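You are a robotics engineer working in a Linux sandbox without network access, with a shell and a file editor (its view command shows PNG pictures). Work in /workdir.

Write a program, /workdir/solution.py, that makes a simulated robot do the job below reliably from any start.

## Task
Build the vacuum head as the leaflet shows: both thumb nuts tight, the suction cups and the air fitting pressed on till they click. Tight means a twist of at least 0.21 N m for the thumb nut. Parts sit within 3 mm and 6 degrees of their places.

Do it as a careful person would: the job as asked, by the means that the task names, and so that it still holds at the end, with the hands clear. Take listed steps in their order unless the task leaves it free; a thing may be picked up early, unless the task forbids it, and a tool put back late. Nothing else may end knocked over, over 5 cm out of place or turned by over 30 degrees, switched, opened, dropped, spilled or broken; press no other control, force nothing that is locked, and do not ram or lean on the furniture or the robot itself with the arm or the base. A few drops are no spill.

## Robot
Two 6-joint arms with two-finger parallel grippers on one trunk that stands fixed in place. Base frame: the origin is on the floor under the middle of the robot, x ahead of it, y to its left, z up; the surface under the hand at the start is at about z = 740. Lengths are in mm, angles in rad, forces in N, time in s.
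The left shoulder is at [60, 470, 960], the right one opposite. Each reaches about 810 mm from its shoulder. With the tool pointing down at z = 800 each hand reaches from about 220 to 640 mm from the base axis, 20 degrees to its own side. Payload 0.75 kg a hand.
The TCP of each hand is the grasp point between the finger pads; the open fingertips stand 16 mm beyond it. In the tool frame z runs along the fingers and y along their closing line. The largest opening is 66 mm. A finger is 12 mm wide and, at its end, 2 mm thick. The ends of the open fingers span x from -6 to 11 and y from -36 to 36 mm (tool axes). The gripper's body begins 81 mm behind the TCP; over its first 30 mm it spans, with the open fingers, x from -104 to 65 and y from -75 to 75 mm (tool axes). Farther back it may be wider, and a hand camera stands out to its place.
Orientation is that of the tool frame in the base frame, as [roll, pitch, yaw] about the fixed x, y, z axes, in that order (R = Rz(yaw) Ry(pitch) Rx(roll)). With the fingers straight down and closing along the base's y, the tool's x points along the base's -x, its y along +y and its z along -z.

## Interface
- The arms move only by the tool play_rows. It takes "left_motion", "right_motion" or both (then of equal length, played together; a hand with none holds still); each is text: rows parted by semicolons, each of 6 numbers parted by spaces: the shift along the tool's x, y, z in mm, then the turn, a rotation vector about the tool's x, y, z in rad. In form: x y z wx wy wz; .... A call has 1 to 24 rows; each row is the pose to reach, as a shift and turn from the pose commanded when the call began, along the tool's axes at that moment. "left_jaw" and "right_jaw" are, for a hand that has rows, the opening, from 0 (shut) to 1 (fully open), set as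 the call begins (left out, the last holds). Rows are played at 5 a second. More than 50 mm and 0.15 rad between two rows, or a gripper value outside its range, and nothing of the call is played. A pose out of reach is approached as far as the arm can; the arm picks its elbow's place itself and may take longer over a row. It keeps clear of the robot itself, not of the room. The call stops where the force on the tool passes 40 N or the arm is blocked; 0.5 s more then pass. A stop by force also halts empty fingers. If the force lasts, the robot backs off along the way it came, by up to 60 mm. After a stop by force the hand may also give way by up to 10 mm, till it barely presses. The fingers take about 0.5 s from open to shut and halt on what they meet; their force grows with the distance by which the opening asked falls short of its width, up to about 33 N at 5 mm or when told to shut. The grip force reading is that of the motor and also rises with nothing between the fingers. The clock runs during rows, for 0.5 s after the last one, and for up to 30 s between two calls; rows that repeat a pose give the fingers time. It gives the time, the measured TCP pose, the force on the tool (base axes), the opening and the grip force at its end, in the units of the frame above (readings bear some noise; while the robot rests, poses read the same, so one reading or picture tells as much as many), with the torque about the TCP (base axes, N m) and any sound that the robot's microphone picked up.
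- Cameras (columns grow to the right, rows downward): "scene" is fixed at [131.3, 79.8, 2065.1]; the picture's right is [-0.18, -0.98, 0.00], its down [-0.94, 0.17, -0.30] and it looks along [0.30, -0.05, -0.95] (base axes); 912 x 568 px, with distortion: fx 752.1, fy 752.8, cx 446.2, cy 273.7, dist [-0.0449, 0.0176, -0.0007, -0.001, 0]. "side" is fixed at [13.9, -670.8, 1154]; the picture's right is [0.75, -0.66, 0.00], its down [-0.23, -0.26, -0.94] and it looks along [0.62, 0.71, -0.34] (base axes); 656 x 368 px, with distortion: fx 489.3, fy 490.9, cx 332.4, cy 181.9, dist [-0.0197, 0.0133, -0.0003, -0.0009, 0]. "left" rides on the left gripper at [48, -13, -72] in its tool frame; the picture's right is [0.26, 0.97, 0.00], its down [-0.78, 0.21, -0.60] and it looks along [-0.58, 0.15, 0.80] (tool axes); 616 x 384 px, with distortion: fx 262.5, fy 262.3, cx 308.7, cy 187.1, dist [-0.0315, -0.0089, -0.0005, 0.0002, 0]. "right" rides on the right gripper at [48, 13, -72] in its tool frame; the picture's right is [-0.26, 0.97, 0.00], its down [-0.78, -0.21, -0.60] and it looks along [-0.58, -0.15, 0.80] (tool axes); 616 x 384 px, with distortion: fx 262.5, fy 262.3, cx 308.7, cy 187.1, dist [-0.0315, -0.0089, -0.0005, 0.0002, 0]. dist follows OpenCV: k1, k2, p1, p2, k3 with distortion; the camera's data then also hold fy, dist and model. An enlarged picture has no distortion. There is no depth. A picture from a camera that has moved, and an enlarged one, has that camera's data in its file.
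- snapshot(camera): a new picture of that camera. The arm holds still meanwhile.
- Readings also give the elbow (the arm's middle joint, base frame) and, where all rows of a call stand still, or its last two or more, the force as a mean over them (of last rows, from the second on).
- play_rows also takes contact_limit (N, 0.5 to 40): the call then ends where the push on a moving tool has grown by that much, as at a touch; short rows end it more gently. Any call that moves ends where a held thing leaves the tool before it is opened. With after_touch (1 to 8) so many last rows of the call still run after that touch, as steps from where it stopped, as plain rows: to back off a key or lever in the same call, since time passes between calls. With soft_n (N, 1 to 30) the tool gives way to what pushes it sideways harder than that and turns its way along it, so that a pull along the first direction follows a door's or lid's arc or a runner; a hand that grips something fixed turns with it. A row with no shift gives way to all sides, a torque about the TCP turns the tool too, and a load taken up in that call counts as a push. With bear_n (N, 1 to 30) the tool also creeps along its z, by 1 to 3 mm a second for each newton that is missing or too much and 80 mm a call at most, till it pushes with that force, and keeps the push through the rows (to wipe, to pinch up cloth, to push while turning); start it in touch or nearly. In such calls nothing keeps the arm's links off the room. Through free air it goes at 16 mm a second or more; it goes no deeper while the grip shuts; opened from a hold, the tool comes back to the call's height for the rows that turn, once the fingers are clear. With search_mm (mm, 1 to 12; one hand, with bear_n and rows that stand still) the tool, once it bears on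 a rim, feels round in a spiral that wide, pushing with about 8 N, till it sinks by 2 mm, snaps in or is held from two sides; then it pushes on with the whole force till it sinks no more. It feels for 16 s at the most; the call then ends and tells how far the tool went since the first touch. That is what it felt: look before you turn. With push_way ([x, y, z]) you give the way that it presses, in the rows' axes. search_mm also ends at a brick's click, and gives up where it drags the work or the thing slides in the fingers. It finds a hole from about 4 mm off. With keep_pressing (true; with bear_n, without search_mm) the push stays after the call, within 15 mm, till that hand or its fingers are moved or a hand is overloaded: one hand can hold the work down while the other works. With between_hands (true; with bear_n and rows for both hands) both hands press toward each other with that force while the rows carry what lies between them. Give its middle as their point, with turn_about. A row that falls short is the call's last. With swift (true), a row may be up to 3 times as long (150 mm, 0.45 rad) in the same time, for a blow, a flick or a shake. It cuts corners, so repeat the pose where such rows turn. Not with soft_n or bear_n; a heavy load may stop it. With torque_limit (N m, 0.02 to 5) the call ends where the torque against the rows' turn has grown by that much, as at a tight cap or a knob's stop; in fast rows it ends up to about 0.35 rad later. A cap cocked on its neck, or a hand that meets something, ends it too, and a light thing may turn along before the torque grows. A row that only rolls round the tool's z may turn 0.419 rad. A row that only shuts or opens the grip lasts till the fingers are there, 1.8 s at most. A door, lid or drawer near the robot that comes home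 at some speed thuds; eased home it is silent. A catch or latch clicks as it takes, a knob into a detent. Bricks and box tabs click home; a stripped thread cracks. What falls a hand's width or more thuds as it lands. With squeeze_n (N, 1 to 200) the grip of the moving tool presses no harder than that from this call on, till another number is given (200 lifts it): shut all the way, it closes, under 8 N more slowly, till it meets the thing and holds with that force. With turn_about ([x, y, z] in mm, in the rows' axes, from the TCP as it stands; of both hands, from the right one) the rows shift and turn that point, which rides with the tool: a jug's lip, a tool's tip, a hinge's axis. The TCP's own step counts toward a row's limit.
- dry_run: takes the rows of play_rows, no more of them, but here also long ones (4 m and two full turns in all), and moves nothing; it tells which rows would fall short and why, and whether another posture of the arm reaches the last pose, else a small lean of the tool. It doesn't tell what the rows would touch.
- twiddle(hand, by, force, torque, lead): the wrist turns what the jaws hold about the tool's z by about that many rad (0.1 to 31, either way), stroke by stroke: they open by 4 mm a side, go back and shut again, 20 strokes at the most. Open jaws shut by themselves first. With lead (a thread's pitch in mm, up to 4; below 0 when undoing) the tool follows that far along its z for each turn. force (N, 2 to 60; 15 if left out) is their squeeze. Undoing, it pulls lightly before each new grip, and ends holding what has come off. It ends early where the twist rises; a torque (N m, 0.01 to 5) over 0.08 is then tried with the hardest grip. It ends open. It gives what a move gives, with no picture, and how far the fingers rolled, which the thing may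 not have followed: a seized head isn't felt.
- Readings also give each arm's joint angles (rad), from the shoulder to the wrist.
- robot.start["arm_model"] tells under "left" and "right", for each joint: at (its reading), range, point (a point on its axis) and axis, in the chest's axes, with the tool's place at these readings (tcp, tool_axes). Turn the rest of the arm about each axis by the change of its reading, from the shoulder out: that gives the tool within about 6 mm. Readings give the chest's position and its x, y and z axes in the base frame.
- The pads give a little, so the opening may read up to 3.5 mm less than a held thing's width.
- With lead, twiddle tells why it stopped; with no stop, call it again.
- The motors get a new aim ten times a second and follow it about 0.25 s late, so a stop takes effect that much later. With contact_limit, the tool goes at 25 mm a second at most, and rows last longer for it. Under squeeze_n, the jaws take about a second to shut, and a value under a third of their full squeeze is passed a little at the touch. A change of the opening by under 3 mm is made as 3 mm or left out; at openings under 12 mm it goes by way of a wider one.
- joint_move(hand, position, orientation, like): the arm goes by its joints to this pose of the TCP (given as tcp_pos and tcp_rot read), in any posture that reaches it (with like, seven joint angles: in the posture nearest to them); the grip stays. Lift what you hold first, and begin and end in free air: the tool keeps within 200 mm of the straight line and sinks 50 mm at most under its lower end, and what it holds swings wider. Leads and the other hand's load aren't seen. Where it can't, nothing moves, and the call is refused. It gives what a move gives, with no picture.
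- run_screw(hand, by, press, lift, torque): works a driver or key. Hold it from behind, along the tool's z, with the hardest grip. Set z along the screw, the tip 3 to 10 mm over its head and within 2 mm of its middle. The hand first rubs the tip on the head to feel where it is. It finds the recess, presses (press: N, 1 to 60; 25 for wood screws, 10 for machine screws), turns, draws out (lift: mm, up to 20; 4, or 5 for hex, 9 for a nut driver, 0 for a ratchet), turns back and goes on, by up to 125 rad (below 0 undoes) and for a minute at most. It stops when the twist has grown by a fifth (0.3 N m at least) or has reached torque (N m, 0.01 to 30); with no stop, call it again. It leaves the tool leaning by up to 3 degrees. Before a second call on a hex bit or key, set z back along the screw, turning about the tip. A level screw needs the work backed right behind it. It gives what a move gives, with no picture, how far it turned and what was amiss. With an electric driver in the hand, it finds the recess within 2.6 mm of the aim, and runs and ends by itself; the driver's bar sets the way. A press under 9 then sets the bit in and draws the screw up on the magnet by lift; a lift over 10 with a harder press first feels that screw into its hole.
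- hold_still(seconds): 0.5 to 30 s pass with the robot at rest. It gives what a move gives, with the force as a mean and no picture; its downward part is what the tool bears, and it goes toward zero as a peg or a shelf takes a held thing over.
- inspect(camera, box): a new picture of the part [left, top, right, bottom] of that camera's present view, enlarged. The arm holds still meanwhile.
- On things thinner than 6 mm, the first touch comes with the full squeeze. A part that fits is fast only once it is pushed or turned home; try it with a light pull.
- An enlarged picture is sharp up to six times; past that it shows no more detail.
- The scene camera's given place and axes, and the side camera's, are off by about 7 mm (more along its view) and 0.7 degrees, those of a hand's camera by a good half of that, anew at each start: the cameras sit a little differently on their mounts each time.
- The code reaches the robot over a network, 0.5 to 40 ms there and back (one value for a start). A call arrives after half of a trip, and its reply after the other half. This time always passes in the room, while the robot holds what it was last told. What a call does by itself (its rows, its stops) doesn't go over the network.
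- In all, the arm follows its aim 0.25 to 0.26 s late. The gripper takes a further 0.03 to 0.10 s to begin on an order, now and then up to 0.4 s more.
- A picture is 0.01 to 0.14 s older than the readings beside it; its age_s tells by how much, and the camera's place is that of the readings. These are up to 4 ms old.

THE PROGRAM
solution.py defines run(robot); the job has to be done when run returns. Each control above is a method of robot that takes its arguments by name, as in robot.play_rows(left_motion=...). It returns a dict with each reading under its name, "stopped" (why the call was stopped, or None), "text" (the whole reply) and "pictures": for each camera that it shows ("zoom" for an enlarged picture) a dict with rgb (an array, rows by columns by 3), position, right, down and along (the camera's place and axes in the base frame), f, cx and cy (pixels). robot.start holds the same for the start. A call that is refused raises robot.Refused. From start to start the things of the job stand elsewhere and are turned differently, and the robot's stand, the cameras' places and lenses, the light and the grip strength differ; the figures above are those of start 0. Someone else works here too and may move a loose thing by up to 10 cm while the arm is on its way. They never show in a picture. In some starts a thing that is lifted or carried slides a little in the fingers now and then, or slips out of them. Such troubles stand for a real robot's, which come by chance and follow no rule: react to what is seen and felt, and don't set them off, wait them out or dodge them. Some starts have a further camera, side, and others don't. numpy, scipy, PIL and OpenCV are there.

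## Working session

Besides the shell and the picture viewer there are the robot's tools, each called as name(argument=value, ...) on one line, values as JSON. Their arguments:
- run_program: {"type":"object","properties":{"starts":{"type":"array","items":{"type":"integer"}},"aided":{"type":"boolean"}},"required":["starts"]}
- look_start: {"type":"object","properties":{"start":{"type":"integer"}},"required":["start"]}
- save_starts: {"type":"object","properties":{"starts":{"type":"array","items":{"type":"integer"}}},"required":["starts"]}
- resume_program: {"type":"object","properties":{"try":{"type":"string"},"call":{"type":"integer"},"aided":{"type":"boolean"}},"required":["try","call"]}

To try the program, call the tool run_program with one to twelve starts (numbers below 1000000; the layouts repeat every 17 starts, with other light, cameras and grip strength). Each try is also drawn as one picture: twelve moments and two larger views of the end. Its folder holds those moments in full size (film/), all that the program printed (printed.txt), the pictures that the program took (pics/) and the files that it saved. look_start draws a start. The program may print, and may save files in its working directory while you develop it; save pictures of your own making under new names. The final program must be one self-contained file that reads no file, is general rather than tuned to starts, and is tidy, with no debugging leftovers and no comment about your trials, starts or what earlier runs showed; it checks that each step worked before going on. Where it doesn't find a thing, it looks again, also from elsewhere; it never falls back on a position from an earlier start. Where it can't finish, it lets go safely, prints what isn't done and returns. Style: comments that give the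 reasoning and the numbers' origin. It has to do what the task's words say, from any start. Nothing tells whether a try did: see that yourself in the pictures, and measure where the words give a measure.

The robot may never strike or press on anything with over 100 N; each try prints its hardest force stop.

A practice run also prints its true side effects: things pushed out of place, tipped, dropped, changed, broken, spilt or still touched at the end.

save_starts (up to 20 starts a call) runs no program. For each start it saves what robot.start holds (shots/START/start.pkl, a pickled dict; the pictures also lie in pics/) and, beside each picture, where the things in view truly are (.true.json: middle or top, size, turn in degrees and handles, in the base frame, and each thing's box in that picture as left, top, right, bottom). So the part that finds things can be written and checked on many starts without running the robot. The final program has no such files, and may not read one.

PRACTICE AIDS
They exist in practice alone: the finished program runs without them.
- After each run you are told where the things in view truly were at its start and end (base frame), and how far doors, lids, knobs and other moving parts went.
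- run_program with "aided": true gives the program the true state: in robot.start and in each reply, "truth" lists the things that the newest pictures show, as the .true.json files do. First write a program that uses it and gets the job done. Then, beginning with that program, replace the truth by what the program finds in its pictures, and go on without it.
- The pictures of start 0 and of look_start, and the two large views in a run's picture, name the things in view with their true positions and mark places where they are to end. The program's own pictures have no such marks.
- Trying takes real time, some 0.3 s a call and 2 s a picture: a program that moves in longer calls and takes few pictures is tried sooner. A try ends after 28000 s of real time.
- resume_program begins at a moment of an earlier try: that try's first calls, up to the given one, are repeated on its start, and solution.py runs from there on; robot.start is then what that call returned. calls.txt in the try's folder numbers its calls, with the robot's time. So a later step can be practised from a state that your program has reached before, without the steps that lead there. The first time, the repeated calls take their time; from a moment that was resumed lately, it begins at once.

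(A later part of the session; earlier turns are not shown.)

```bash
cd /workdir && cat dev/c_fit.py dev/d_find.py
```

```text
# ---------------------------------------------------------------- fitting shapes to a picture

class Thing:
    """Something with a pose: a part, a finger, a camera."""

    def __init__(self, kind, T, shape=None):
        self.kind, self.pose, self.shape = kind, T, shape or SHAPES.get(kind)
        self.support = 0.0   # share of its visible edges that the last picture bore out
        self.edge_count = 0  # and their number

    @property
    def place(self):
        return self.pose[:3, 3]


def spread(shift, turn_degrees):
    """Six standard deviations from a shift and a turn, each one number or three."""
    return np.r_[np.broadcast_to(shift, 3), np.broadcast_to(turn_degrees, 3) * DEG]


class Tie:
    """What is known before the picture: `thing` lies at `offset` from `base` (None: the base frame),
    within `sigma` in the axes of `base`."""

    def __init__(self, thing, base, sigma, offset=None):
        self.thing, self.base, self.sigma = thing, base, sigma
        if offset is None:
            offset = inverse(base.pose) @ thing.pose if base else thing.pose.copy()
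        self.offset = offset


class Edges:
    """The edge points of the things that a camera should see, and the edges that its picture has near them."""

    def __init__(self, picture, camera, things, screens, spacing):
        self.picture, self.camera, self.things = picture, camera, things
        eye = camera.place
        parts = []
        for i, thing in enumerate(things):
            step = spacing * max(norm(apply(thing.pose, thing.shape.middle) - eye) - 20, 40) / picture.f
            points, tangents, numbers = thing.shape.edges(apply(inverse(thing.pose), eye), step)
            parts.append((points, tangents, numbers + 1000 * i, np.full(len(points), i)))
        self.points, self.tangents, self.curve, self.owner = (np.concatenate(p) for p in zip(*parts))
        self.project()
        self.keep(picture.inside(self.pixels, 4) & (self.depth > 20))
        hidden = np.zeros(len(self.points), bool)
        for thing, grow in [(t, -0.25) for t in things] + [(t, 0.6) for t in screens]:
            back = inverse(thing.pose)
            hidden |= thing.shape.hides(apply(back, self.world), apply(back, eye), grow)
        self.keep(~hidden)
        # Two edges side by side within 2.5 px blur into one that belongs to neither.
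        a, b = cKDTree(self.pixels).query_pairs(2.5, output_type="ndarray").T
        offset = self.pixels[a] - self.pixels[b]
        across = np.abs((offset * self.normals[a]).sum(1))
        twin = (self.curve[a] != self.curve[b]) & (np.abs((self.normals[a] * self.normals[b]).sum(1)) > 0.9) & (across > 0.5)
        self.keep(~np.isin(np.arange(len(self.points)), np.r_[a[twin], b[twin]]))

    def keep(self, chosen):
        for name in ("points", "tangents", "curve", "owner", "world", "pixels", "normals", "depth"):
            setattr(self, name, getattr(self, name)[chosen])

    def project(self):
        poses = np.array([t.pose for t in self.things])[self.owner]
        self.world = np.einsum("nij,nj->ni", poses[:, :3, :3], self.points) + poses[:, :3, 3]
        back = inverse(self.camera.pose)
        seen = apply(back, self.world)
        self.depth, self.pixels = seen[:, 2], self.picture.project(seen)
        ahead = self.picture.project(apply(back, self.world + 0.01 * np.einsum("nij,nj->ni", poses[:, :3, :3], self.tangents)))
        along = (ahead - self.pixels) / (np.linalg.norm(ahead - self.pixels, axis=1, keepdims=True) + 1e-9)
        self.normals = np.c_[-along[:, 1], along[:, 0]]

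    def search(self, reach):
        """Across each edge point, find the colour step that is both strong and near."""
        t = np.arange(-reach - 3, reach + 3.01, 0.5)
        across = self.pixels[:, None] + t[:, None] * self.normals[:, None]
        along = np.c_[self.normals[:, 1], -self.normals[:, 0]][:, None]
        profile = sum(cv2.remap(self.picture.rgb, (across + s * along).astype(np.float32), None, cv2.INTER_LINEAR,
                                borderMode=cv2.BORDER_REPLICATE) for s in (-1.2, 0, 1.2)) / 3
        slope = np.linalg.norm(gaussian_filter1d(profile, 1.6, axis=1, order=1), axis=2) * 2
        strength = slope / (gaussian_filter1d(profile.mean(2), 3, axis=1) + 60)
        peak = (slope > np.roll(slope, 1, 1)) & (slope >= np.roll(slope, -1, 1)) & (np.abs(t) <= reach)
        score = np.where(peak & (slope > 4), np.sqrt(strength) * np.exp(-(t / reach) ** 2), 0)
        rows, best = np.arange(len(score)), score.argmax(1)
        before, at, after = (slope[rows, np.clip(best + k, 0, len(t) - 1)] for k in (-1, 0, 1))
        fine = t[best] + 0.25 * (before - after) / np.minimum(before - 2 * at + after, -1e-6)
        self.found = self.pixels + fine[:, None] * self.normals
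        self.trust = np.where(score.max(1) > 0, np.clip(strength[rows, best] / 0.08, 0.1, 1), 0)

    def misses(self):
        return ((self.found - self.pixels) * self.normals).sum(1)


def pixel_rows(picture, camera, world, normals, origins):
    """How far image points move along `normals` for a nudge of their thing, and for a nudge of the camera."""
    seen = apply(inverse(camera.pose), world)
    scaled = normals * np.diag(picture.K)[:2]
    pull = np.c_[scaled, -(scaled * seen[:, :2]).sum(1) / seen[:, 2]] / seen[:, 2:] @ camera.pose[:3, :3].T
    return np.c_[pull, np.cross(world - origins, pull)], -np.c_[pull, np.cross(world - camera.place, pull)]


def adjust(picture, camera, ties, owners, world, normals, misses, weights):
    """One Gauss-Newton step on the poses of all tied things. Returns their covariance."""
    free = list(dict.fromkeys(tie.thing for tie in ties))
    at = {thing: slice(6 * i, 6 * i + 6) for i, thing in enumerate(free)}
    rows = np.zeros((len(world), 6 * len(free)))
    for thing, mine in owners:
        own, cameras = pixel_rows(picture, camera, world[mine], normals[mine], thing.place)
        for part, values in ((thing, own), (camera, cameras)):
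            if part in at:
                rows[mine, at[part]] = values
    matrix, side = rows.T @ (rows * weights[:, None]), rows.T @ (weights * misses)
    for tie in ties:
        frame = tie.base.pose if tie.base else np.eye(4)
        scale = np.kron(np.eye(2), frame[:3, :3].T) / tie.sigma[:, None]
        block = np.zeros((6, 6 * len(free)))
        block[:, at[tie.thing]] = scale
        if tie.base in at:
            carry = np.eye(6)
            carry[:3, 3:] = -skew(tie.thing.place - tie.base.place)
            block[:, at[tie.base]] = -scale @ carry
        matrix += block.T @ block
        side += block.T @ scale @ difference(frame @ tie.offset, tie.thing.pose)
    covariance = np.linalg.inv(matrix)
    step = covariance @ side
    for thing in free:
        thing.pose = nudged(thing.pose, step[at[thing]])
        thing.doubt = np.sqrt(np.diag(covariance)[at[thing]])


def fit_edges(picture, camera, things, ties, screens=(), reaches=(6, 4, 2.5, 2)):
    """Move the tied poses till the things' edges lie on the picture's, searching ever closer (px)."""
    for thing in things:
        thing.support, thing.edge_count = 0.0, 0
    for reach in reaches:
        edges = Edges(picture, camera, things, screens, 2.5)
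        if len(edges.points) < 10:
            return None
        edges.search(reach)
        owners = [(thing, edges.owner == i) for i, thing in enumerate(things)]
        for _ in range(3):
            # Neighbouring points share their errors (0.5 px of blur, 0.1 mm of shape), hence the factor 2.
            sigma = np.hypot(0.5, 0.1 * picture.f / edges.depth)
            misses = edges.misses()
            weights = edges.trust / (1 + (misses / np.maximum(sigma, 0.3 * reach)) ** 2) ** 2 / (2 * sigma) ** 2
            adjust(picture, camera, ties, owners, edges.world, edges.normals, misses, weights)
            edges.project()
    good = (edges.trust > 0) & (np.abs(edges.misses()) < 2 * sigma)
    for thing, mine in owners:
        thing.edge_count = int(good[mine].sum())
        thing.support = thing.edge_count / max(1, int(mine.sum()))
    return edges


# ---------------------------------------------------------------- finding things by colour

def colour_maps(picture, camera_pose):
    """For each colour of the parts, a mask of the picture. Colours are taken against the bench's own,
    which cancels the light and the camera's cast; the limits lie midway between the parts' colours."""
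    x, y = np.meshgrid(np.arange(250, 650, 8.0), np.arange(-450, 450, 8.0))
    seen = apply(inverse(camera_pose), np.c_[x.ravel(), y.ravel(), np.full(x.size, TABLE_Z)])
    pixels = picture.project(seen)
    pixels = pixels[picture.inside(pixels) & (seen[:, 2] > 20)].astype(int)
    smooth = cv2.GaussianBlur(np.clip(picture.rgb, 0, 255), (0, 0), 0.8) + 10
    samples = smooth[pixels[:, 1], pixels[:, 0]] if len(pixels) > 50 else smooth[::8, ::8].reshape(-1, 3)
    samples = samples[samples.mean(1) > 0.6 * np.percentile(samples.mean(1), 75)]  # not the black fingers
    warmth = samples[:, 0] / samples[:, 2]
    bench = np.median(samples[warmth >= np.percentile(warmth, 30)], 0)  # nor the white and grey parts
    level = np.log(smooth / bench)
    r, b, v = level[..., 0] - level[..., 1], level[..., 2] - level[..., 1], level[..., 1]
    neutral = (b - r > 0.13) & (b - r < 0.7) & (b > 0.03)
    return {"bench": (np.abs(r) < 0.1) & (np.abs(b - r) <= 0.13) & (v > -1.0),
            "green": (r < -0.1) & (b < -0.15),
            "blue": b - r >= 0.7,
            "red": (r > 0.22) & (b > -0.15),
            "brass": (r > 0.03) & (b < -0.2),
            "orange": (r > 0.2) & (b < -0.15) & (b > -2.2 * r),
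            "pale": neutral & (v > -0.75),
            "grey": neutral & (v > -1.1) & (v < 0.25),
            "dark": (v < -0.3) & (b - r > 0.03) & (b - r < 0.7)}


def draw(image, picture, to_camera, shape, value, origin=(0, 0)):
    """Fill the shape's silhouette."""
    for corners, _ in shape.solids:
        seen = apply(to_camera, corners)
        if seen[:, 2].min() > 5:
            pixels = np.clip(picture.project(seen) - origin, -2e4, 2e4)
            cv2.fillConvexPoly(image, cv2.convexHull(np.round(pixels * 16).astype(np.int32)), value, cv2.LINE_8, 4)


def silhouettes(picture, camera_pose, things):
    """For each pixel, the number (from 1) of the thing that it shows. Of two, the higher one is in front."""
    labels = np.zeros((picture.height, picture.width), np.uint8)
    for i in np.argsort([apply(t.pose, t.shape.middle)[2] for t in things]):
        draw(labels, picture, inverse(camera_pose) @ things[i].pose, things[i].shape, int(i) + 1)
    return labels


def shift_scores(labels, number, colour, blind, reach):
    """How well one silhouette, shifted by up to `reach` px, is filled with its colour and rimmed by
    another: 1 at best. Returns the scores and the silhouette's middle, or None if too little shows."""
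    inner = (labels == number) & ~blind
    rim = (cv2.dilate(inner.astype(np.uint8), np.ones((9, 9), np.uint8)) > 0) & (labels == 0) & ~blind
    if inner.sum() < 25 or rim.sum() < 25:
        return None
    x, y, w, h = cv2.boundingRect((inner | rim).astype(np.uint8))
    template = (inner / inner.sum() - rim / rim.sum())[y:y + h, x:x + w].astype(np.float32)
    evidence = np.pad(np.where(blind, 0.5, colour).astype(np.float32), reach, constant_values=0.5)
    scores = cv2.matchTemplate(evidence[y:y + h + 2 * reach, x:x + w + 2 * reach], template, cv2.TM_CCORR)
    return scores, np.argwhere(inner).mean(0)[::-1]


def align_roughly(picture, camera, things, screens, ties, turn_degrees):
    """Turn the camera, by up to so many degrees, till the silhouettes meet their colours, then fit all
    tied poses to where each is found. Returns each thing's score; those out of view have none."""
    colours = colour_maps(picture, camera.pose)
    labels = silhouettes(picture, camera.pose, things)
    blind = silhouettes(picture, camera.pose, screens) > 0 if screens else np.zeros(labels.shape, bool)
    reach = int(1.8 * picture.f * turn_degrees * DEG) + 14
    steps = np.arange(-turn_degrees, turn_degrees + 0.01, 0.75) * DEG
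    turns = np.stack(np.meshgrid(steps, steps, steps), -1).reshape(-1, 3)
    total, views = -0.3 * np.linalg.norm(turns, axis=1) / DEG / max(turn_degrees, 3), {}
    for number, thing in enumerate(things, 1):
        found = shift_scores(labels, number, colours[thing.shape.colour], blind, reach)
        if found:
            scores, middle = found
            ray = picture.rays(middle)
            depth = max(40, apply(inverse(camera.pose) @ thing.pose, thing.shape.middle)[2])
            slack = int(min(14, 3 + 7 * picture.f / depth))  # the camera's place is off by some 7 mm as well
            shifts = np.clip(np.round(picture.project((ray + np.cross(turns, ray)) * 100) - middle), -reach, reach).astype(int) + reach
            eased = 0.7 * cv2.dilate(scores, np.ones((2 * slack + 1,) * 2)) + 0.3 * cv2.dilate(scores, np.ones((5, 5)))
            total = total + np.maximum(eased[shifts[:, 1], shifts[:, 0]], 0.2)
            views[thing] = scores, middle, depth, slack, shifts
    result, sightings = {}, []
    for thing, (scores, middle, depth, slack, shifts) in views.items():
        low = np.maximum(shifts[total.argmax()] - slack, 0)
        _, result[thing], _, peak = cv2.minMaxLoc(scores[low[1]:low[1] + 2 * slack + 1, low[0]:low[0] + 2 * slack + 1])
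        if result[thing] > 0.35:
            point = apply(inverse(thing.pose) @ camera.pose, picture.rays(middle) * depth)
            sightings.append((thing, point, middle + low + peak - reach, 1.5 + 0.02 * thing.shape.radius * picture.f / depth))
    for _ in range(4 if sightings else 0):
        world = np.repeat([apply(thing.pose, point) for thing, point, _, _ in sightings], 2, 0)
        misses = (np.array([s[2] for s in sightings]) - picture.project(apply(inverse(camera.pose), world[::2]))).ravel()
        owners = [(s[0], np.arange(len(world)) // 2 == i) for i, s in enumerate(sightings)]
        adjust(picture, camera, ties, owners, world, np.tile(np.eye(2), (len(sightings), 1)), misses,
               np.repeat([s[3] ** -2.0 for s in sightings], 2))
    return result


# The part of the bench where things are looked for: all that the arms reach, and 10 cm more.
SEARCH_X, SEARCH_Y, CELL = (200, 790), (-560, 560), 2.0
TOPS = {"flange": FLANGE_TOP, "block": BLOCK_HEIGHT, "keeper": KEEPER_HEIGHT, "holder": 20.0, "nut": 12.0, "cup": 16.0}


def from_above(picture, camera_pose, mask, z, unseen=0.0):
    """A mask of the picture laid out on the level plane at height z; rows run along y, columns along x."""
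    x, y = np.meshgrid(np.arange(*SEARCH_X, CELL), np.arange(*SEARCH_Y, CELL))
    seen = apply(inverse(camera_pose), np.stack([x, y, np.full(x.shape, z)], -1))
    pixels = np.where(seen[..., 2:] > 20, picture.project(seen), -9).astype(np.float32)
    return cv2.remap(mask.astype(np.float32), pixels, None, cv2.INTER_LINEAR, borderValue=unseen)


def footprint(shape, yaw, half, grow=0):
    """The shape seen from straight above, in cells, grown by so many of them."""
    image = np.zeros((2 * half + 1,) * 2, np.uint8)
    for corners, _ in shape.solids:
        cells = (corners @ rot((0, 0, yaw)).T)[:, :2] / CELL + half
        cv2.fillConvexPoly(image, cv2.convexHull(np.round(cells * 16).astype(np.int32)), 1, cv2.LINE_8, 4)
    return cv2.dilate(image, cv2.getStructuringElement(cv2.MORPH_ELLIPSE, (2 * grow + 1,) * 2)).astype(np.float32)


def find_on_bench(picture, camera_pose, colours, kind, count):
    """The likeliest places of a kind of part, as (score, pose): its outline filled with its colour, with
    bench all round it. The leaflet's drawings have paper round them and so don't count."""
    shape = SHAPES[kind]
    own = from_above(picture, camera_pose, colours[shape.colour], TABLE_Z + TOPS[kind], 0.3)
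    bench = from_above(picture, camera_pose, colours["bench"], TABLE_Z + TOPS[kind], 0.5)
    half = int(shape.radius / CELL) + 9
    best, best_yaw = np.full(own.shape, -9, np.float32), np.zeros(own.shape)
    for yaw in np.arange(-math.pi, 0, 3 * DEG) if shape.radius > 20 else [0.0]:
        inner, near, far = (footprint(shape, yaw, half, grow) for grow in (0, 2, 7))
        ring = (far - near) / (far - near).sum()
        score = cv2.filter2D(own, -1, inner / inner.sum() - ring) * cv2.filter2D(bench, -1, ring)
        best_yaw[score > best] = yaw
        best = np.maximum(best, score)
    found = []
    for _ in range(count):
        _, score, _, (column, row) = cv2.minMaxLoc(best)
        found.append((score, flat_pose(SEARCH_X[0] + column * CELL, SEARCH_Y[0] + row * CELL, TABLE_Z, best_yaw[row, column])))
        cv2.circle(best, (column, row), int(min(1.6 * shape.radius, 90) / CELL), -9, -1)
    return found
```

```bash
cd /workdir && cat dev/e_arm.py dev/f_bench.py
```

```text
# ---------------------------------------------------------------- the arms

JOINTS = [0, 1, 3, 4, 5, 6]  # waist, shoulder, elbow, forearm, wrist, roll; the readings' third entry is idle
FULL_OPENING = 66.0
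# A joint rests this far past its command under the arm's weight, and trails it by its play
# in the direction of its last move (rad). Both are first guesses, refined after every free move.
SAG = np.array([0, 0.020, 0.009, 0, 0.005, 0])
PLAY = np.array([0.004, 0.013, 0.007, 0.003, 0.003, 0.005])
STIFFNESS = np.array([43, 265, 227, 10.4, 37, 10.4]) * 1000  # N mm per rad of command beyond the play
READING_ERROR = np.array([0.7, 0.5, 0.8, 2.5, 2.0, 2.0]) * DEG  # typical, of each joint
STRAIGHT_ELBOW = 0.197  # the elbow's reading with the arm stretched


class Trouble(Exception):
    """A step did not work."""


def downward(heading, lean=0.0):
    """The tool pointing down with its camera looking along `heading`, the tip leaning that way by `lean`."""
    return rot((0, 0, heading)) @ rot((0, -lean, 0)) @ np.diag([-1.0, 1.0, -1.0])


def between(A, B, share):
    return nudged(A, share * difference(B, A))


class Arm:
    """Moves the tool to true poses: it allows for what the readings miss, which the pictures
    tell, and for the joints' sag and play, which the readings tell."""

    def __init__(self, robot, side):
        self.robot, self.side = robot, side
        model, chest = robot.start["arm_model"][side], np.array(robot.start["chest position"])
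        self.home, self.limits = np.array(model["at"])[JOINTS], np.array(model["range"])[JOINTS]
        self.points, self.axes = np.array(model["point"])[JOINTS] + chest, np.array(model["axis"])[JOINTS]
        self.axes /= np.linalg.norm(self.axes, axis=1, keepdims=True)
        self.home_pose = pose(model["tcp"] + chest, Rotation.from_matrix(np.array(model["tool_axes"]).T).as_matrix())
        self.shoulder = self.points[1]
        self.offsets, self.shift = np.zeros(6), np.zeros(3)  # true less read: joint angles, then what remains
        self.seen_at = None  # the joint angles at the last picture that bore these out
        self.slack = np.c_[-SAG, PLAY]  # command less reading = slack @ (1, way), for each joint
        self.slack_doubt = np.tile(np.diag([0.008, 0.003]) ** 2, (6, 1, 1))
        self.way = np.zeros(6)  # each joint's last direction
        self.held = None
        self.read(robot.start)
        self.aim = self.q + self.slack[:, 0]  # the commanded joint angles, from which rows count
        self.mount = inverse(self.tool) @ Picture(robot.start["pictures"][side]).pose

    def forward(self, q):
        """The tool's pose at these joint angles, and its Jacobian."""
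        T, axes, points = np.eye(4), np.zeros((6, 3)), np.zeros((6, 3))
        for i in range(6):
            axes[i], points[i] = T[:3, :3] @ self.axes[i], apply(T, self.points[i])
            turn = rot(self.axes[i] * (q[i] - self.home[i]))
            T = T @ pose(self.points[i] - turn @ self.points[i], turn)
        T = T @ self.home_pose
        return T, np.c_[np.cross(axes, T[:3, 3] - points), axes].T

    def backward(self, T, q):
        """The joint angles near q for a pose; None if it is out of reach."""
        for _ in range(25):
            now, jacobian = self.forward(q)
            step = np.linalg.lstsq(jacobian, difference(T, now), rcond=1e-7)[0]
            q = q + step / max(1, np.abs(step).max() / 0.3)
            q[2] = max(q[2], STRAIGHT_ELBOW + 0.05)
            if np.abs(step).max() < 1e-4:
                return q
        return None

    def true_pose(self, q):
        return shifted(self.forward(q + self.offsets)[0], *self.shift)

    def joints_for(self, T, near=None, bend=0.25):
        """The readings at which the tool truly has this pose, with the elbow bent by at least `bend`."""
        wrist = apply(T, (0, 0, -200)) - self.shoulder
        if norm(wrist) > 625:
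            return None
        if near is None:
            waist = math.atan2(wrist[1], wrist[0])
            near = np.array([waist, 0.5, 1.2, 0, 1.2, wrap(waist - math.atan2(-T[0, 1], T[1, 1]))])
        q = self.backward(shifted(T, *-self.shift), near + self.offsets)
        if q is None or q[2] < STRAIGHT_ELBOW + bend or abs(q[3]) > 1.4:
            return None
        q = q - self.offsets
        return q if ((q > self.limits[:, 0] + 0.1) & (q < self.limits[:, 1] - 0.1)).all() else None

    def read(self, reply):
        self.reply = reply
        angles = np.array(reply[self.side + "_joint angles"])[JOINTS]
        read = pose(reply[self.side + "_tcp_pos"], Rotation.from_euler("xyz", reply[self.side + "_tcp_rot"]).as_matrix())
        # The angles come in steps of 1.5 mrad, the pose with 0.3 mm of noise: their mean is better than either.
        from_pose = self.backward(read, angles)
        self.q = angles if from_pose is None else (angles + from_pose) / 2
        self.tool = self.true_pose(self.q)
        self.width, self.force = reply[self.side + "_width"], np.array(reply[self.side + "_force"])

    def correct(self, T):
        """A picture has shown that the tool is truly at T: share the error among its likely sources."""
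        scale = np.r_[READING_ERROR, [3.0] * 3]
        for _ in range(3):
            sources = np.c_[self.forward(self.q + self.offsets)[1], np.eye(6)[:, :3]] * scale
            step = scale * np.linalg.lstsq(sources, difference(T, self.tool), rcond=None)[0]
            self.offsets, self.shift = self.offsets + step[:6], self.shift + step[6:]
            self.tool = self.true_pose(self.q)
        self.seen_at = self.q

    def doubt(self):
        """How well the tool's true pose is known: it fades with the way gone since the last picture."""
        if self.seen_at is None:
            return spread(5, 3)
        gone = min(1.0, np.abs(self.q - self.seen_at) @ (2, 2, 1, 1, 1, 0.5))
        return spread(0.4 + 2.5 * gone, 0.15 + 0.5 * gone)

    def play(self, aims, opening=None, free=True, **options):
        """Command a series of joint angles. In `free` air the outcome tells about sag and play."""
        before = self.q
        if opening is not None:
            options[self.side + "_jaw"] = float(np.clip(opening / FULL_OPENING, 0, 1))
        for first in range(0, len(aims), 24):
            back = inverse(self.forward(self.aim)[0])
            rows = [difference(back @ self.forward(aim)[0], np.eye(4)) for aim in aims[first:first + 24]]
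            text = "; ".join(" ".join("%.5f" % value for value in row) for row in rows)
            self.read(self.robot.play_rows(**{self.side + "_motion": text}, **options))
            if self.reply["stopped"]:
                self.lose_aim()
                return False
            self.aim = aims[first:first + 24][-1]
        if free:
            self.learn(self.q - before)
        return True

    def lose_aim(self):
        """After a stop or a call that steers by itself, the command lies somewhere near the reading."""
        self.aim, self.way = self.q + self.slack[:, 0], np.zeros(6)
        self.slack_doubt[:, 0, 0] += 0.01 ** 2

    def learn(self, moved):
        """A Kalman step for each joint that slid, or should have: its command then lies at the play's edge."""
        self.slack_doubt[:, 0, 0] += (0.001 + 0.01 * min(0.6, np.abs(moved).sum())) ** 2
        for j in range(6):
            row = np.array([1, self.way[j]])
            surprise = self.aim[j] - self.q[j] - self.slack[j] @ row
            if moved[j] * self.way[j] > 0.002 or surprise * self.way[j] > 0:
                gain = self.slack_doubt[j] @ row / (row @ self.slack_doubt[j] @ row + 0.003 ** 2)
                self.slack[j] += gain * surprise
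                self.slack_doubt[j] -= np.outer(gain, row @ self.slack_doubt[j])
        self.slack[:, 1] = np.clip(self.slack[:, 1], 0.4 * PLAY, 2 * PLAY)

    def follow(self, path, opening=None, free=True, **options):
        """Go through a series of readings, each joint's command leading by its play."""
        aims, last = [], self.q
        for q in path:
            self.way = np.where(np.abs(q - last) > 0.001, np.sign(q - last), self.way)
            last = np.where(np.abs(q - last) > 0.001, q, last)
            aims.append(q + self.slack[:, 0] + self.slack[:, 1] * self.way)
        return self.play(self.spaced(aims + aims[-1:]), opening, free, **options)

    def spaced(self, aims):
        """With commands put in between wherever two lie farther apart than rows may."""
        out = []
        for last, aim in zip([self.aim] + aims, aims):
            gap = difference(self.forward(aim)[0], self.forward(last)[0])
            count = int(max(norm(gap[:3]) / 42, norm(gap[3:]) / 0.125)) + 1
            out += [last + (aim - last) * (i + 1) / count for i in range(count)]
        return out

    def line(self, start, q, goal, step):
        gap = difference(goal, start)
        count, path = int(max(norm(gap[:3]) / step, norm(gap[3:]) / 0.1)) + 1, []
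        for i in range(count):
            q = self.joints_for(between(start, goal, (i + 1) / count), q, bend=0.1)
            if q is None:
                raise Trouble("the %s arm doesn't reach %s" % (self.side, goal[:3, 3].round()))
            path.append(q)
        return path

    def move(self, goal, step=15.0, opening=None, free=True, **options):
        """Along a straight line, `step` mm a row."""
        return self.follow(self.line(self.tool, self.q, goal, step), opening, free, **options)

    def swing(self, goal, opening=None):
        """By the joints, between two poses that are high enough; eased at both ends."""
        q = self.joints_for(goal, bend=0.1)
        if q is None:
            raise Trouble("the %s arm doesn't reach %s" % (self.side, goal[:3, 3].round()))
        count = int(max(norm(goal[:3, 3] - self.tool[:3, 3]) / 22, np.abs(q - self.q).max() / 0.09)) + 2
        shares = (1 - np.cos(np.arange(1, count + 1) / count * math.pi)) / 2
        return self.follow([self.q + (q - self.q) * share for share in shares], opening)

    def inch(self, step, point, free=True):
        """Shift `point`, which rides with the tool, by a few millimetres and turn about the upright.
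        The waist and the wrist have the least play, so they do the level part. The shoulder's play is
        14 mm of height: it moves only for more than a trifle."""
        jacobian = self.forward(self.q + self.offsets)[1]
        rows = np.vstack([jacobian[:3] - skew(point - self.tool[:3, 3]) @ jacobian[3:], jacobian[5]])
        rises = step[2] * self.way[1] > 0
        used, counts = ([0, 1, 4, 5], [0, 1, 2, 3]) if abs(step[2]) > (2 if rises else 0.8) else ([0, 4, 5], [0, 1, 3])
        change = np.zeros(6)
        change[used] = np.linalg.solve(rows[np.ix_(counts, used)], step[counts])
        active = np.abs(change) > (0.0005, 0, 0, 0, 0.0015, 0.003)
        # On turning back only 3/4 of the play is crossed at once, as overshooting would cost another turn.
        crossed = np.where(change * self.way < 0, 0.75, 1.0)
        self.way = np.where(active, np.sign(change), self.way)
        aim = np.where(active, self.q + change + self.slack[:, 0] + self.slack[:, 1] * self.way * crossed, self.aim)
        aim[2], self.way[2] = self.q[2] + self.slack[2, 0], 0
        return self.play(self.spaced([aim]), free=free)

    def settle(self, goal, point, across=1.0, height=2.0, turn=0.6 * DEG, tries=6):
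        """Inch the tool till `point` (tool frame) lies where it does at `goal`."""
        for _ in range(tries):
            error = np.r_[apply(goal, point) - apply(self.tool, point), difference(goal, self.tool)[5]]
            if norm(error[:2]) < across and abs(error[2]) < height and abs(error[3]) < turn:
                return True
            self.inch(error, apply(self.tool, point))
        return False

    def relax(self):
        """Bring the command back to where the tool is, so that nothing springs when the fingers open."""
        middle, play = self.q + self.slack[:, 0], self.slack[:, 1]
        self.play(self.spaced([np.clip(self.aim, middle - 0.7 * play, middle + 0.7 * play)]), free=False)

    def jaws(self, opening, **options):
        self.play([self.aim] * 4, opening, free=False, **options)

    def steer(self, count, **options):
        """A call of rows that stand still, in which the robot steers by itself."""
        self.read(self.robot.play_rows(**{self.side + "_motion": "; ".join(["0 0 0 0 0 0"] * count)}, **options))


# ---------------------------------------------------------------- what is where

RIGID = spread(0.01, 0.001)
SEATED = spread((0.3, 0.3, 0.2), (0.4, 0.4, 0.3))  # a part in its socket or place: the fits have 0.3 mm of play
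TIP = np.array([4.0, 0.0, 15.8])                   # the middle of the fingertips, in the tool frame
FINGER_BOX = [170, 70, 450, 244]                   # of a hand's picture: where the fingertips show
CLOSE_BOX = [148, 16, 468, 216]                    # and what lies just beyond them


class Part(Thing):
    """A part lies on the bench (base None) or at `offset` from its base: another part or a hand."""

    def __init__(self, kind, T, base=None):
        super().__init__(kind, T)
        self.lay(5.0) if base is None else self.fix(base, SEATED)

    def lay(self, doubt):
        """On the bench, within `doubt` mm of where it is believed."""
        self.base, self.offset = None, flat_pose(*self.place[:2], TABLE_Z, yaw_of(self.pose))
        self.sigma = spread((doubt, doubt, 0.02), (0.01, 0.01, 8 if self.kind == "nut" else 0.6 * doubt))
        self.pose = self.offset

    def fix(self, base, sigma, offset=None):
        self.base, self.sigma = base, sigma
        self.offset = inverse(base.pose) @ self.pose if offset is None else offset
        self.pose = base.pose @ self.offset

    def seen(self):
        return self.support > 0.5 and self.edge_count > 15


class Bench:
    """The parts, kept up to date by the pictures."""

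    def __init__(self, robot, arms):
        self.robot, self.arms, self.parts = robot, arms, []
        self.hands = {arm: Thing("hand", arm.tool) for arm in arms}
        self.overhead = None
        self.anchored = False

    def all(self, kind):
        return [part for part in self.parts if part.kind == kind]

    def one(self, kind):
        return self.all(kind)[0]

    def update(self):
        """Let each part follow what it rests on or is held by."""
        for arm, hand in self.hands.items():
            hand.pose = arm.tool
        for _ in range(2):
            for part in self.parts:
                if part.base:
                    part.pose = part.base.pose @ part.offset

    def ties(self, parts, layout=None):
        return [Tie(part, part.base or layout, part.sigma, part.offset) for part in parts]

    def keep(self, parts):
        """Take a fit's outcome as the prior of the next. Its doubt has a floor, as things get nudged."""
        for part in parts:
            if part.base is None:
                part.lay(max(0.7, min(part.sigma[0], 2 * part.doubt[:2].max())) if part.seen() else part.sigma[0])

    def survey(self):
        """Find all parts in the overhead picture. Returns the kinds of which some are missing."""
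        picture = Picture(self.robot.snapshot(camera="scene")["pictures"]["scene"])
        colours = colour_maps(picture, picture.pose)
        self.parts, self.overhead, missing = [], Thing("camera", picture.pose), []
        for kind, count in (("flange", 1), ("block", 1), ("keeper", 1), ("holder", 1), ("nut", 2), ("cup", 3)):
            found = [T for score, T in find_on_bench(picture, picture.pose, colours, kind, count) if score > 0.62]
            self.parts += [Part(kind, T) for T in found]
            missing += [kind] * (len(found) < count)
        if missing:
            return missing
        # The holder has its brass at one end and the fitting at the other.
        holder = self.one("holder")
        ends = [picture.project(apply(inverse(picture.pose) @ holder.pose, [(x, 0, z) for z in range(24, 54, 3)])) for x in (-63, 63)]
        brass = [sum(colours["brass"][int(v), int(u)] and not colours["orange"][int(v), int(u)] for u, v in end) for end in ends]
        if brass[1] > brass[0] + 3:
            holder.pose = holder.offset = holder.pose @ flat_pose(0, 0, 0, math.pi)
        for x, kind, z in zip(SOCKETS, ["plunger"] * 3 + ["fitting"], (4, 4, 4, 8)):
            self.parts.append(Part(kind, holder.pose @ flat_pose(x, 0, z), holder))
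        fit_edges(picture, self.overhead, self.parts, self.ties(self.parts), reaches=(4, 2.5, 2))
        for part in self.parts:
            if part.base is None:
                part.lay(4.0)  # this camera's scale is off by up to 2 %
        self.update()
        return []

    def find_again(self, lost):
        """Look for these parts from overhead, with the arms out of the way. Returns those that aren't found."""
        picture = Picture(self.robot.snapshot(camera="scene")["pictures"]["scene"])
        colours, missing = colour_maps(picture, self.overhead.pose), []
        for part in lost:
            known = [p for p in self.all(part.kind) if p not in lost and p.base is None]
            found = [T for score, T in find_on_bench(picture, self.overhead.pose, colours, part.kind, len(self.all(part.kind)))
                     if score > 0.62 and all(norm(T[:2, 3] - p.place[:2]) > 15 for p in known)]
            if found:
                T = min(found, key=lambda T: norm(T[:3, 3] - part.place))
                part.pose = flat_pose(*T[:3, 3], yaw_of(part.pose) + wrap(yaw_of(T) - yaw_of(part.pose), math.pi))
                part.lay(5.0)
            else:
                missing.append(part)
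        self.update()
        return missing

    def fingers(self, arm, hand):
        # Pressed pads read narrower than what they hold, so a finger may lie a little farther out.
        return [Thing("finger", hand.pose @ pose((0, side * arm.width / 2, 0)), FINGERS[side]) for side in (-1, 1)]

    def calibrate(self, arm):
        """Find where the camera sits on the hand from the fingers' edges, at three openings over the bench."""
        given, found = arm.mount, []
        for opening in (40, 20, FULL_OPENING):
            arm.jaws(opening)
            picture = Picture(self.robot.inspect(camera=arm.side, box=FINGER_BOX)["pictures"]["zoom"])
            camera, fingers = Thing("camera", found[-1] if found else given), self.fingers(arm, Thing("hand", np.eye(4)))
            fit_edges(picture, camera, fingers, [Tie(camera, None, spread(4, 0.4), given)], reaches=(50, 40, 30, 20, 12, 8, 6, 4, 3))
            if min(finger.support for finger in fingers) > 0.6:
                found.append(camera.pose)
        if found:
            arm.mount = nudged(given, np.median([difference(T, given) for T in found], 0))
        return bool(found)

    def look(self, arm, close=False):
        """Take a picture with the hand's camera, and fit the hand and the parts to it."""
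        if close:
            picture = Picture(self.robot.inspect(camera=arm.side, box=CLOSE_BOX)["pictures"]["zoom"])
        else:
            picture = Picture(self.robot.snapshot(camera=arm.side)["pictures"][arm.side])
        self.update()
        hand, others = self.hands[arm], [h for a, h in self.hands.items() if a is not arm]
        parts = [part for part in self.parts if part.base not in others]
        camera, fingers = Thing("camera", hand.pose @ arm.mount), self.fingers(arm, hand)
        ties = [Tie(hand, None, arm.doubt())] + [Tie(thing, hand, RIGID) for thing in [camera] + fingers]
        if self.anchored:
            ties += self.ties(parts)
        else:
            # The overhead camera has the whole layout off by up to 35 mm; the arm knows better.
            layout = Thing("layout", pose((450, 0, TABLE_Z)))
            ties += [Tie(layout, None, spread((20, 20, 0.01), (0.01, 0.01, 0.8))), Tie(self.overhead, layout, RIGID)]
            ties += [Tie(part, part.base or layout, part.sigma) for part in parts]
        if not close and ties[0].sigma[0] > 1:
            carried = [part for part in parts if part.base is hand]
            turn = 3 if arm.seen_at is not None else 12
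            align_roughly(picture, camera, [p for p in parts if p not in carried], fingers + carried, ties, turn)
        self.picture, self.edges = picture, fit_edges(picture, camera, parts, ties, fingers, (10, 7, 4, 3) if close else (8, 6, 4, 2.5, 2))
        if not any(part.seen() and part.base is not hand for part in parts):
            for part in parts:
                part.pose = part.offset if part.base is None else part.pose
            self.update()
            return False
        self.anchored = True
        arm.correct(hand.pose)
        self.keep(parts)
        if arm.held and arm.held.seen():
            arm.held.offset = inverse(hand.pose) @ arm.held.pose
        return True
```

```bash
cd /workdir && cat dev/g_hand.py dev/h_site.py dev/i_fit.py dev/x1.py dev/dbg.py dev/show.py
```

```text
# ---------------------------------------------------------------- taking and putting down

# Where the fingertips go on each kind of part (its own frame), and how wide it is there.
GRIPS = {"flange": ((0, BOSS_Y, FLANGE_TOP + 2.5), 22), "block": ((0, 0, 7), 44), "keeper": ((0, 0, 2), 30),
         "plunger": ((0, 0, 31), 12), "nut": ((0, 0, 3.5), 28), "cup": ((0, 0, 6), 22), "fitting": ((0, 0, 17), 16)}
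PLATES = ("block", "keeper")
CLEAR_Z = TABLE_Z + 100  # above the finished head, which is 83 mm tall


def skin(corners, count=7):
    """Points on the lines between all corners of a convex solid."""
    a, b = np.triu_indices(len(corners), 1)
    return np.vstack([corners[a] + (corners[b] - corners[a]) * share for share in np.linspace(0, 1, count)])


def grid(xs, ys, zs):
    return np.stack(np.meshgrid(xs, ys, zs), -1).reshape(-1, 3).astype(float)


FINGER_SKIN = {side: np.vstack([skin(FINGERS[side].solids[0][0], 9), FINGERS[side].solids[1][0]]) for side in (-1, 1)}
BODY_SKIN = np.vstack([grid(range(-104, 66, 13), range(-75, 76, 15), [-81]), grid([45, 57, 69], range(-36, 37, 12), [-58])])


def clearance(tool, opening, parts):
    """The least gap between the hand and these parts."""
    points = apply(tool, np.vstack([BODY_SKIN] + [FINGER_SKIN[side] + (0, side * opening / 2, 0) for side in (-1, 1)]))
    gap = 30.0
    for part in parts:
        local = apply(inverse(part.pose), points)
        local = local[((local > part.shape.low - gap) & (local < part.shape.high + gap)).all(1)]
        for _, planes in part.shape.solids if len(local) else ():
            gap = min(gap, (local @ planes[:, :3].T + planes[:, 3]).max(1).min())
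    return gap


def bearing(arm, place):
    return math.atan2(place[1] - arm.shoulder[1], place[0] - arm.shoulder[0])


def span(arm, place):
    return norm(place[:2] - arm.shoulder[:2])


def backed(tool, distance):
    return tool @ pose((0, 0, -distance))


def grip_pose(part, heading, lean):
    """The tool's pose on a part. A leaning fingertip has one corner lower, so it is raised by as much.
    A nut is taken on the tool's axis, about which it will be turned."""
    if part.kind in PLATES:
        heading += wrap(yaw_of(part.pose) - heading, math.pi)
    turn, tip = downward(heading, lean), TIP * (part.kind != "nut", 1, 1)
    return pose(apply(part.pose, GRIPS[part.kind][0]) + UP * 6 * math.sin(abs(lean)) - turn @ tip, turn)


class Hand:
    """What one arm does with the parts."""

    def __init__(self, arm, bench):
        self.arm, self.bench = arm, bench

    def look(self, close=False):
        return self.bench.look(self.arm, close)

    def lowest(self):
        """The height of the fingertips or of what hangs from them."""
        self.bench.update()
        return min([apply(self.arm.tool, TIP)[2]] + ([self.arm.held.place[2]] if self.arm.held else []))

    def travel(self, goal, opening=None):
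        """Up, across above everything, and down."""
        arm = self.arm
        hanging = arm.tool[2, 3] - self.lowest()
        if norm(goal[:2, 3] - arm.tool[:2, 3]) > 25 or norm(difference(goal, arm.tool)[3:]) > 0.3:
            if self.lowest() < CLEAR_Z - 5:
                arm.move(self.within_reach(shifted(arm.tool, z=CLEAR_Z - self.lowest())))
            arm.swing(self.within_reach(shifted(goal, z=max(0, CLEAR_Z + hanging - goal[2, 3]))), opening)
        arm.move(goal, opening=opening)

    def within_reach(self, tool):
        """The pose, drawn toward the shoulder if need be."""
        inward = -rot((0, 0, bearing(self.arm, tool[:3, 3])))[:, 0]
        for distance in range(0, 61, 5):
            if self.arm.joints_for(shifted(tool, *distance * inward)) is not None:
                return shifted(tool, *distance * inward)
        return tool

    def park(self):
        """Beside the bench, out of the overhead camera's way and the other arm's."""
        self.travel(pose((300, math.copysign(620, self.arm.shoulder[1]), 980), downward(0)))

    def reaches(self, tool):
        return all(self.arm.joints_for(T, bend=0.5) is not None for T in (tool, backed(tool, 50)))

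    def choose_grip(self, part, leans=range(0, 41, 4)):
        """(heading, lean) of the most upright grip that is in reach and clear of the other parts."""
        radial, opening = bearing(self.arm, part.place), min(FULL_OPENING, GRIPS[part.kind][1] + 14)
        others = [p for p in self.bench.parts if p is not part and p is not part.base]
        headings = [yaw_of(part.pose), yaw_of(part.pose) + math.pi] if part.kind in PLATES else radial + np.arange(-120, 121, 15) * DEG
        choices = []
        for heading in headings:
            for lean in leans:
                tool = grip_pose(part, heading, lean * DEG)
                if self.reaches(tool):
                    gap = clearance(tool, opening, others)
                    choices.append((lean + 0.1 * abs(wrap(heading - radial)) / DEG + 6 * max(0, 8 - gap), heading, lean * DEG))
                    break
        return min(choices)[1:] if choices else None

    def close_on(self, part, grip):
        """Go down round a part and shut the fingers on it."""
        arm, width = self.arm, GRIPS[part.kind][1]
        self.travel(backed(grip_pose(part, *grip), 70), min(FULL_OPENING, width + 16))
        if not (self.look() and part.seen()):
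            raise Trouble("the %s is not where it was" % part.kind)
        above = part.shape.high[2] - GRIPS[part.kind][0][2] if part.kind != "flange" else 10
        arm.move(backed(grip_pose(part, *grip), above + 6))
        if not (self.look() and part.seen()):
            raise Trouble("the %s is not where it was" % part.kind)
        goal = grip_pose(part, *grip)
        arm.move(backed(goal, 3), step=8)
        arm.settle(goal, TIP, across=1.3, height=1.3, turn=DEG)
        arm.jaws(0)
        if not width - 5 < arm.width < width + 2:
            raise Trouble("the fingers missed the %s (%.1f mm open)" % (part.kind, arm.width))

    def pick(self, part, grip):
        arm = self.arm
        self.close_on(part, grip)
        # While the part still stands, its height is known, so the picture tells exactly where it is in the hand.
        part.sigma = np.maximum(part.sigma, spread((2, 2, 0.2), (0.7, 0.7, 1.5 if part.kind in PLATES else 0.1)))
        self.look()
        self.hold(part)
        arm.move(self.within_reach(shifted(arm.tool, z=30)), step=6, free=False)
        if arm.width < GRIPS[part.kind][1] - 5:
            raise Trouble("the %s slipped out of the fingers" % part.kind)

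    def hold(self, part):
        part.fix(self.bench.hands[self.arm], spread((0.7, 0.5, 0.4), (1, 1, 1 if part.kind in PLATES else 0.1)))
        self.arm.held = part

    def let_go(self, width, rise=45):
        arm = self.arm
        arm.relax()
        arm.jaws(min(FULL_OPENING, width + 12))
        arm.held = None
        arm.move(self.within_reach(backed(arm.tool, rise)), step=8)


# ---------------------------------------------------------------- the work site

BENCH_EDGE = 240.0  # x of the bench's near edge, with 1 cm to spare
UPRIGHT_REACH = 560.0  # from a shoulder: 606 mm of links, less what a wrist that reads 5 degrees off may need, and a bend


def outline(part):
    """Points round a part, seen from above."""
    if part.shape.radius < 20:
        return part.place[:2] + polygon(part.shape.radius, 12)
    return apply(part.pose, skin(part.shape.solids[0][0][::2], 12))[:, :2]


def flange_gap(site, points):
    """How far points lie from the flange's bar and disc, were it at `site`."""
    local = np.abs((points - site[:2, 3]) @ site[:2, :2])
    return np.minimum(np.linalg.norm(np.maximum(local - (96, 25), 0), axis=1), np.linalg.norm(local, axis=1) - 56)


def good_site(site, left, right, margin=0.0):
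    """The right hand must stand upright over both studs to turn the nuts, the left one reach the middle."""
    return (max(span(right, stud) for stud in apply(site, [(x, 0, 0) for x in STUDS])) < UPRIGHT_REACH + margin
            and span(left, site[:3, 3]) < UPRIGHT_REACH + 15 + margin
            and apply(site, SHAPES["flange"].solids[0][0])[:, 0].min() > BENCH_EDGE - margin / 2)


def choose_site(bench, left, right):
    """The nearest good site for the flange with room round it and on the way, and the parts that are in the way."""
    flange = bench.one("flange")
    loose = [part for part in bench.parts if part.base is None and part is not flange]
    points = np.vstack([outline(part) for part in loose])
    owner = np.concatenate([[i] * len(outline(part)) for i, part in enumerate(loose)])
    small = np.array([part.shape.radius < 20 for part in loose])
    choices = []
    for x, y, degrees in grid(range(290, 421, 10), range(-80, 81, 10), range(-90, 1, 10)):
        site = flat_pose(x, y, TABLE_Z, degrees * DEG)
        if good_site(site, left, right):
            way = np.min([flange_gap(between(flange.pose, site, share), points) for share in np.linspace(0.15, 1, 8)], 0)
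            gaps = np.full(len(loose), 99.0)
            np.minimum.at(gaps, owner, way)
            blocking = gaps < 14
            cost = (norm(site[:2, 3] - flange.place[:2]) + abs(degrees + 40) + 4 * np.maximum(0, 35 - gaps[~blocking]).sum()
                    + np.where(small, 250, 2000)[blocking].sum())
            choices.append((cost, len(choices), site, [part for part, hit in zip(loose, blocking) if hit]))
    return min(choices)[2:]


# ---------------------------------------------------------------- fitting a part to the head

def offer(arm, part, seat, heading, lift):
    """The tool's pose at which the held part stands upright `lift` above `seat` (base frame)."""
    if part.kind in PLATES:
        turn = rot((0, 0, heading + wrap(yaw_of(seat) - heading, math.pi)))
        ends = np.sign(part.offset[0, 0])  # the tool's x points against its heading
        return pose(seat[:3, 3] + UP * lift, turn @ np.diag([-ends, -ends, 1])) @ inverse(part.offset)
    axis = part.offset[:3, 2]
    turn = downward(heading, math.atan2(-axis[0], -axis[2]))
    turn = rot(np.cross(turn @ axis, UP)) @ turn
    return pose(seat[:3, 3] + UP * lift - turn @ part.offset[:3, 3], turn)


class Fitter:
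    """Brings the held part onto its seat on the flange. It first meets its mate `rim` above the seat."""

    def __init__(self, hand, seat, rim, heading):
        self.hand, self.arm, self.part = hand, hand.arm, hand.arm.held
        self.flange, self.seat, self.rim, self.heading = hand.bench.one("flange"), seat, rim, heading

    def goal(self, lift):
        return offer(self.arm, self.part, self.flange.pose @ self.seat, self.heading, lift)

    def foot(self):
        return apply(self.arm.tool, self.part.offset[:3, 3])

    def lift(self):
        return self.foot()[2] - apply(self.flange.pose, self.seat[:3, 3])[2]

    def error(self):
        """What the foot lacks in x and y, and the part in its turn about the upright."""
        turn = difference(self.goal(0), self.arm.tool)[5] if self.part.kind in PLATES else 0.0
        return np.r_[(apply(self.flange.pose, self.seat[:3, 3]) - self.foot())[:2], turn]

    def line_up(self):
        if self.part.kind in PLATES:
            self.hand.travel(self.goal(self.rim + 35) @ pose((0, 45, 0)))
            self.hand.look()
        self.hand.travel(self.goal(self.rim + 30))
        self.hand.look()
        self.arm.move(self.goal(self.rim + 10), step=8)
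        self.hand.look(close=True)

    def engage(self, depth=4.0):
        arm = self.arm
        for attempt in range(4):
            arm.move(self.goal(self.rim + 5), step=8)
            arm.settle(self.goal(self.rim + 4), self.part.offset[:3, 3], across=0.8, turn=0.4 * DEG)
            print('   before search: lift %.1f' % (self.lift() - self.rim), self.error() * (1, 1, 1 / DEG))
            arm.steer(5, bear_n=6, search_mm=4, push_way=list(arm.tool[:3, :3].T @ -UP))
            print('   after search: t %.0f lift %.1f' % (arm.reply['clock'], self.lift() - self.rim), self.error() * (1, 1, 1 / DEG), arm.force, [l for l in arm.reply['text'].split('\n') if ': [' not in l][5:])
            arm.lose_aim()
            self.hand.look(close=True)
            print('   seen lift %.1f' % (self.lift() - self.rim), self.error() * (1, 1, 1 / DEG))
            if self.lift() < self.rim - depth:
                return True
            arm.move(self.goal(self.rim + 15), step=8)
        return False

    def lower(self):
        pass

def run(robot):
    left,right=Arm(robot,'left'),Arm(robot,'right'); B=Bench(robot,[left,right]); L,R=Hand(left,B),Hand(right,B)
    L.park(); R.park(); print(B.survey()); F=B.one('flange')
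    for H,s in((L,1),(R,-1)):
        H.arm.swing(pose((350,s*380,900),downward(0))); print(B.calibrate(H.arm))
        c=F.place[:2]+[-90,s*120]; H.arm.swing(pose((*c,920),downward(bearing(H.arm,c)))); H.look(); H.park()
    site,bl=choose_site(B,left,right)
    for k in range(3):
        grips=[(H.choose_grip(F)[::-1],i) for i,H in enumerate((L,R))]; g,i=min(grips); H=(L,R)[i]; A=H.arm
        H.close_on(F,g[::-1]); H.look(); rel=inverse(F.pose)@A.tool; start=F.pose
        A.follow([A.joints_for(shifted(between(start,site,s)@rel,z=1),bend=.1) for s in np.linspace(0,1.1,30)],free=False)
        F.pose=A.tool@inverse(rel); print('dragged',F.place,yaw_of(F.pose)/DEG,site[:3,3],A.force,A.width); F.lay(5)
        H.let_go(22); H.park(); print(B.find_again([F]),F.place,yaw_of(F.pose)/DEG)
        if good_site(F.pose,left,right,15): break
    b=B.one('block'); L.pick(b,L.choose_grip(b,range(12,30,4))); print('width',left.width)
    seat=flat_pose(0,0,FLANGE_TOP); f=Fitter(L,seat,STUD_TOP-FLANGE_TOP,bearing(left,F.place)); f.line_up()
    if not f.engage(): return
    L.let_go(44); b.fix(F,SEATED,seat); L.look(); L.park()
    for p,x in zip(B.all('plunger'),GUIDES[::-1]):
        g=R.choose_grip(p,range(12,41,4)); print('grip',np.array(g)/DEG); R.pick(p,g); print('width',right.width)
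        seat=flat_pose(x,0,FLANGE_TOP); f=Fitter(R,seat,BLOCK_HEIGHT,bearing(right,F.place)); f.line_up()
        if not f.engage(): return
        R.let_go(12); p.fix(F,SEATED,seat); R.look()


# ---- debugging (not part of the final file)
import pickle as _pk, time as _tm
np.set_printoptions(precision=2, suppress=True, linewidth=220)
_N = [0]
def _overlay(pic, edges):
    im = np.clip(pic.rgb, 0, 255).astype(np.uint8).copy()
    if edges is not None:
        for p, t, e in zip(edges.pixels, edges.trust, edges.misses()):
            c = (255, 0, 255) if t == 0 else (0, 255, 0) if abs(e) < 1.5 else (255, 255, 0)
            cv2.circle(im, tuple(int(v) for v in np.round(p * 16)), 9, c, -1, cv2.LINE_AA, 4)
    return im
_look = Bench.look
def look(self, arm, *a, **k):
    before = arm.tool.copy(); t0 = _tm.process_time()
    r = _look(self, arm, *a, **k); _N[0] += 1
    d = difference(arm.tool, before)
    cv2.imwrite('L%03d.jpg' % _N[0], _overlay(self.picture, self.edges)[..., ::-1], [1, 92])
    _pk.dump(dict(rgb=np.clip(self.picture.rgb, 0, 255).astype(np.uint8), K=self.picture.K, side=arm.side, tool=arm.tool, mount=arm.mount, width=arm.width,
                  parts=[(p.kind, p.pose, p.support, p.edge_count, p.base.kind if p.base else None) for p in self.parts]), open('L%03d.pkl' % _N[0], 'wb'))
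    print('  L%d %s t=%.0f %s corr' % (_N[0], arm.side[0], arm.reply['clock'], r), d[:3].round(1), (d[3:] / DEG).round(1),
          ' '.join('%s%.1f/%d' % (p.kind[:2], p.support, p.edge_count) for p in self.parts if p.edge_count),
          ('held %s %s' % (arm.held.offset[:3, 3], arm.held.offset[:2, 2] / DEG)) if arm.held else '')
    return r
Bench.look = look
_read = Arm.read
def read(self, reply):
    _read(self, reply)
    if reply.get('stopped'): print('  STOP', reply['stopped'][:150])
    for k in reply:
        if 'sound' in k or 'heard' in k: print('  SOUND', k, reply[k])
Arm.read = read
import sys,glob; sys.path.insert(0,'/workdir/dev')
from vu import *
# show.py RUN n1 n2 ... : overlays of looks (n) or raw pictures (rN)
run=sys.argv[1]; d=sorted(glob.glob('/workdir/runs/*'))[-1] if run=='-' else glob.glob('/workdir/runs/'+run+'*')[0]
ims=[pickle.load(open(f'{d}/L{int(n[1:]):03d}.pkl','rb'))['rgb'] if n[0]=='r' else cv2.imread(f'{d}/L{int(n):03d}.jpg')[...,::-1] for n in sys.argv[2:]]
mont(ims,2 if len(ims)<5 else 3)
```

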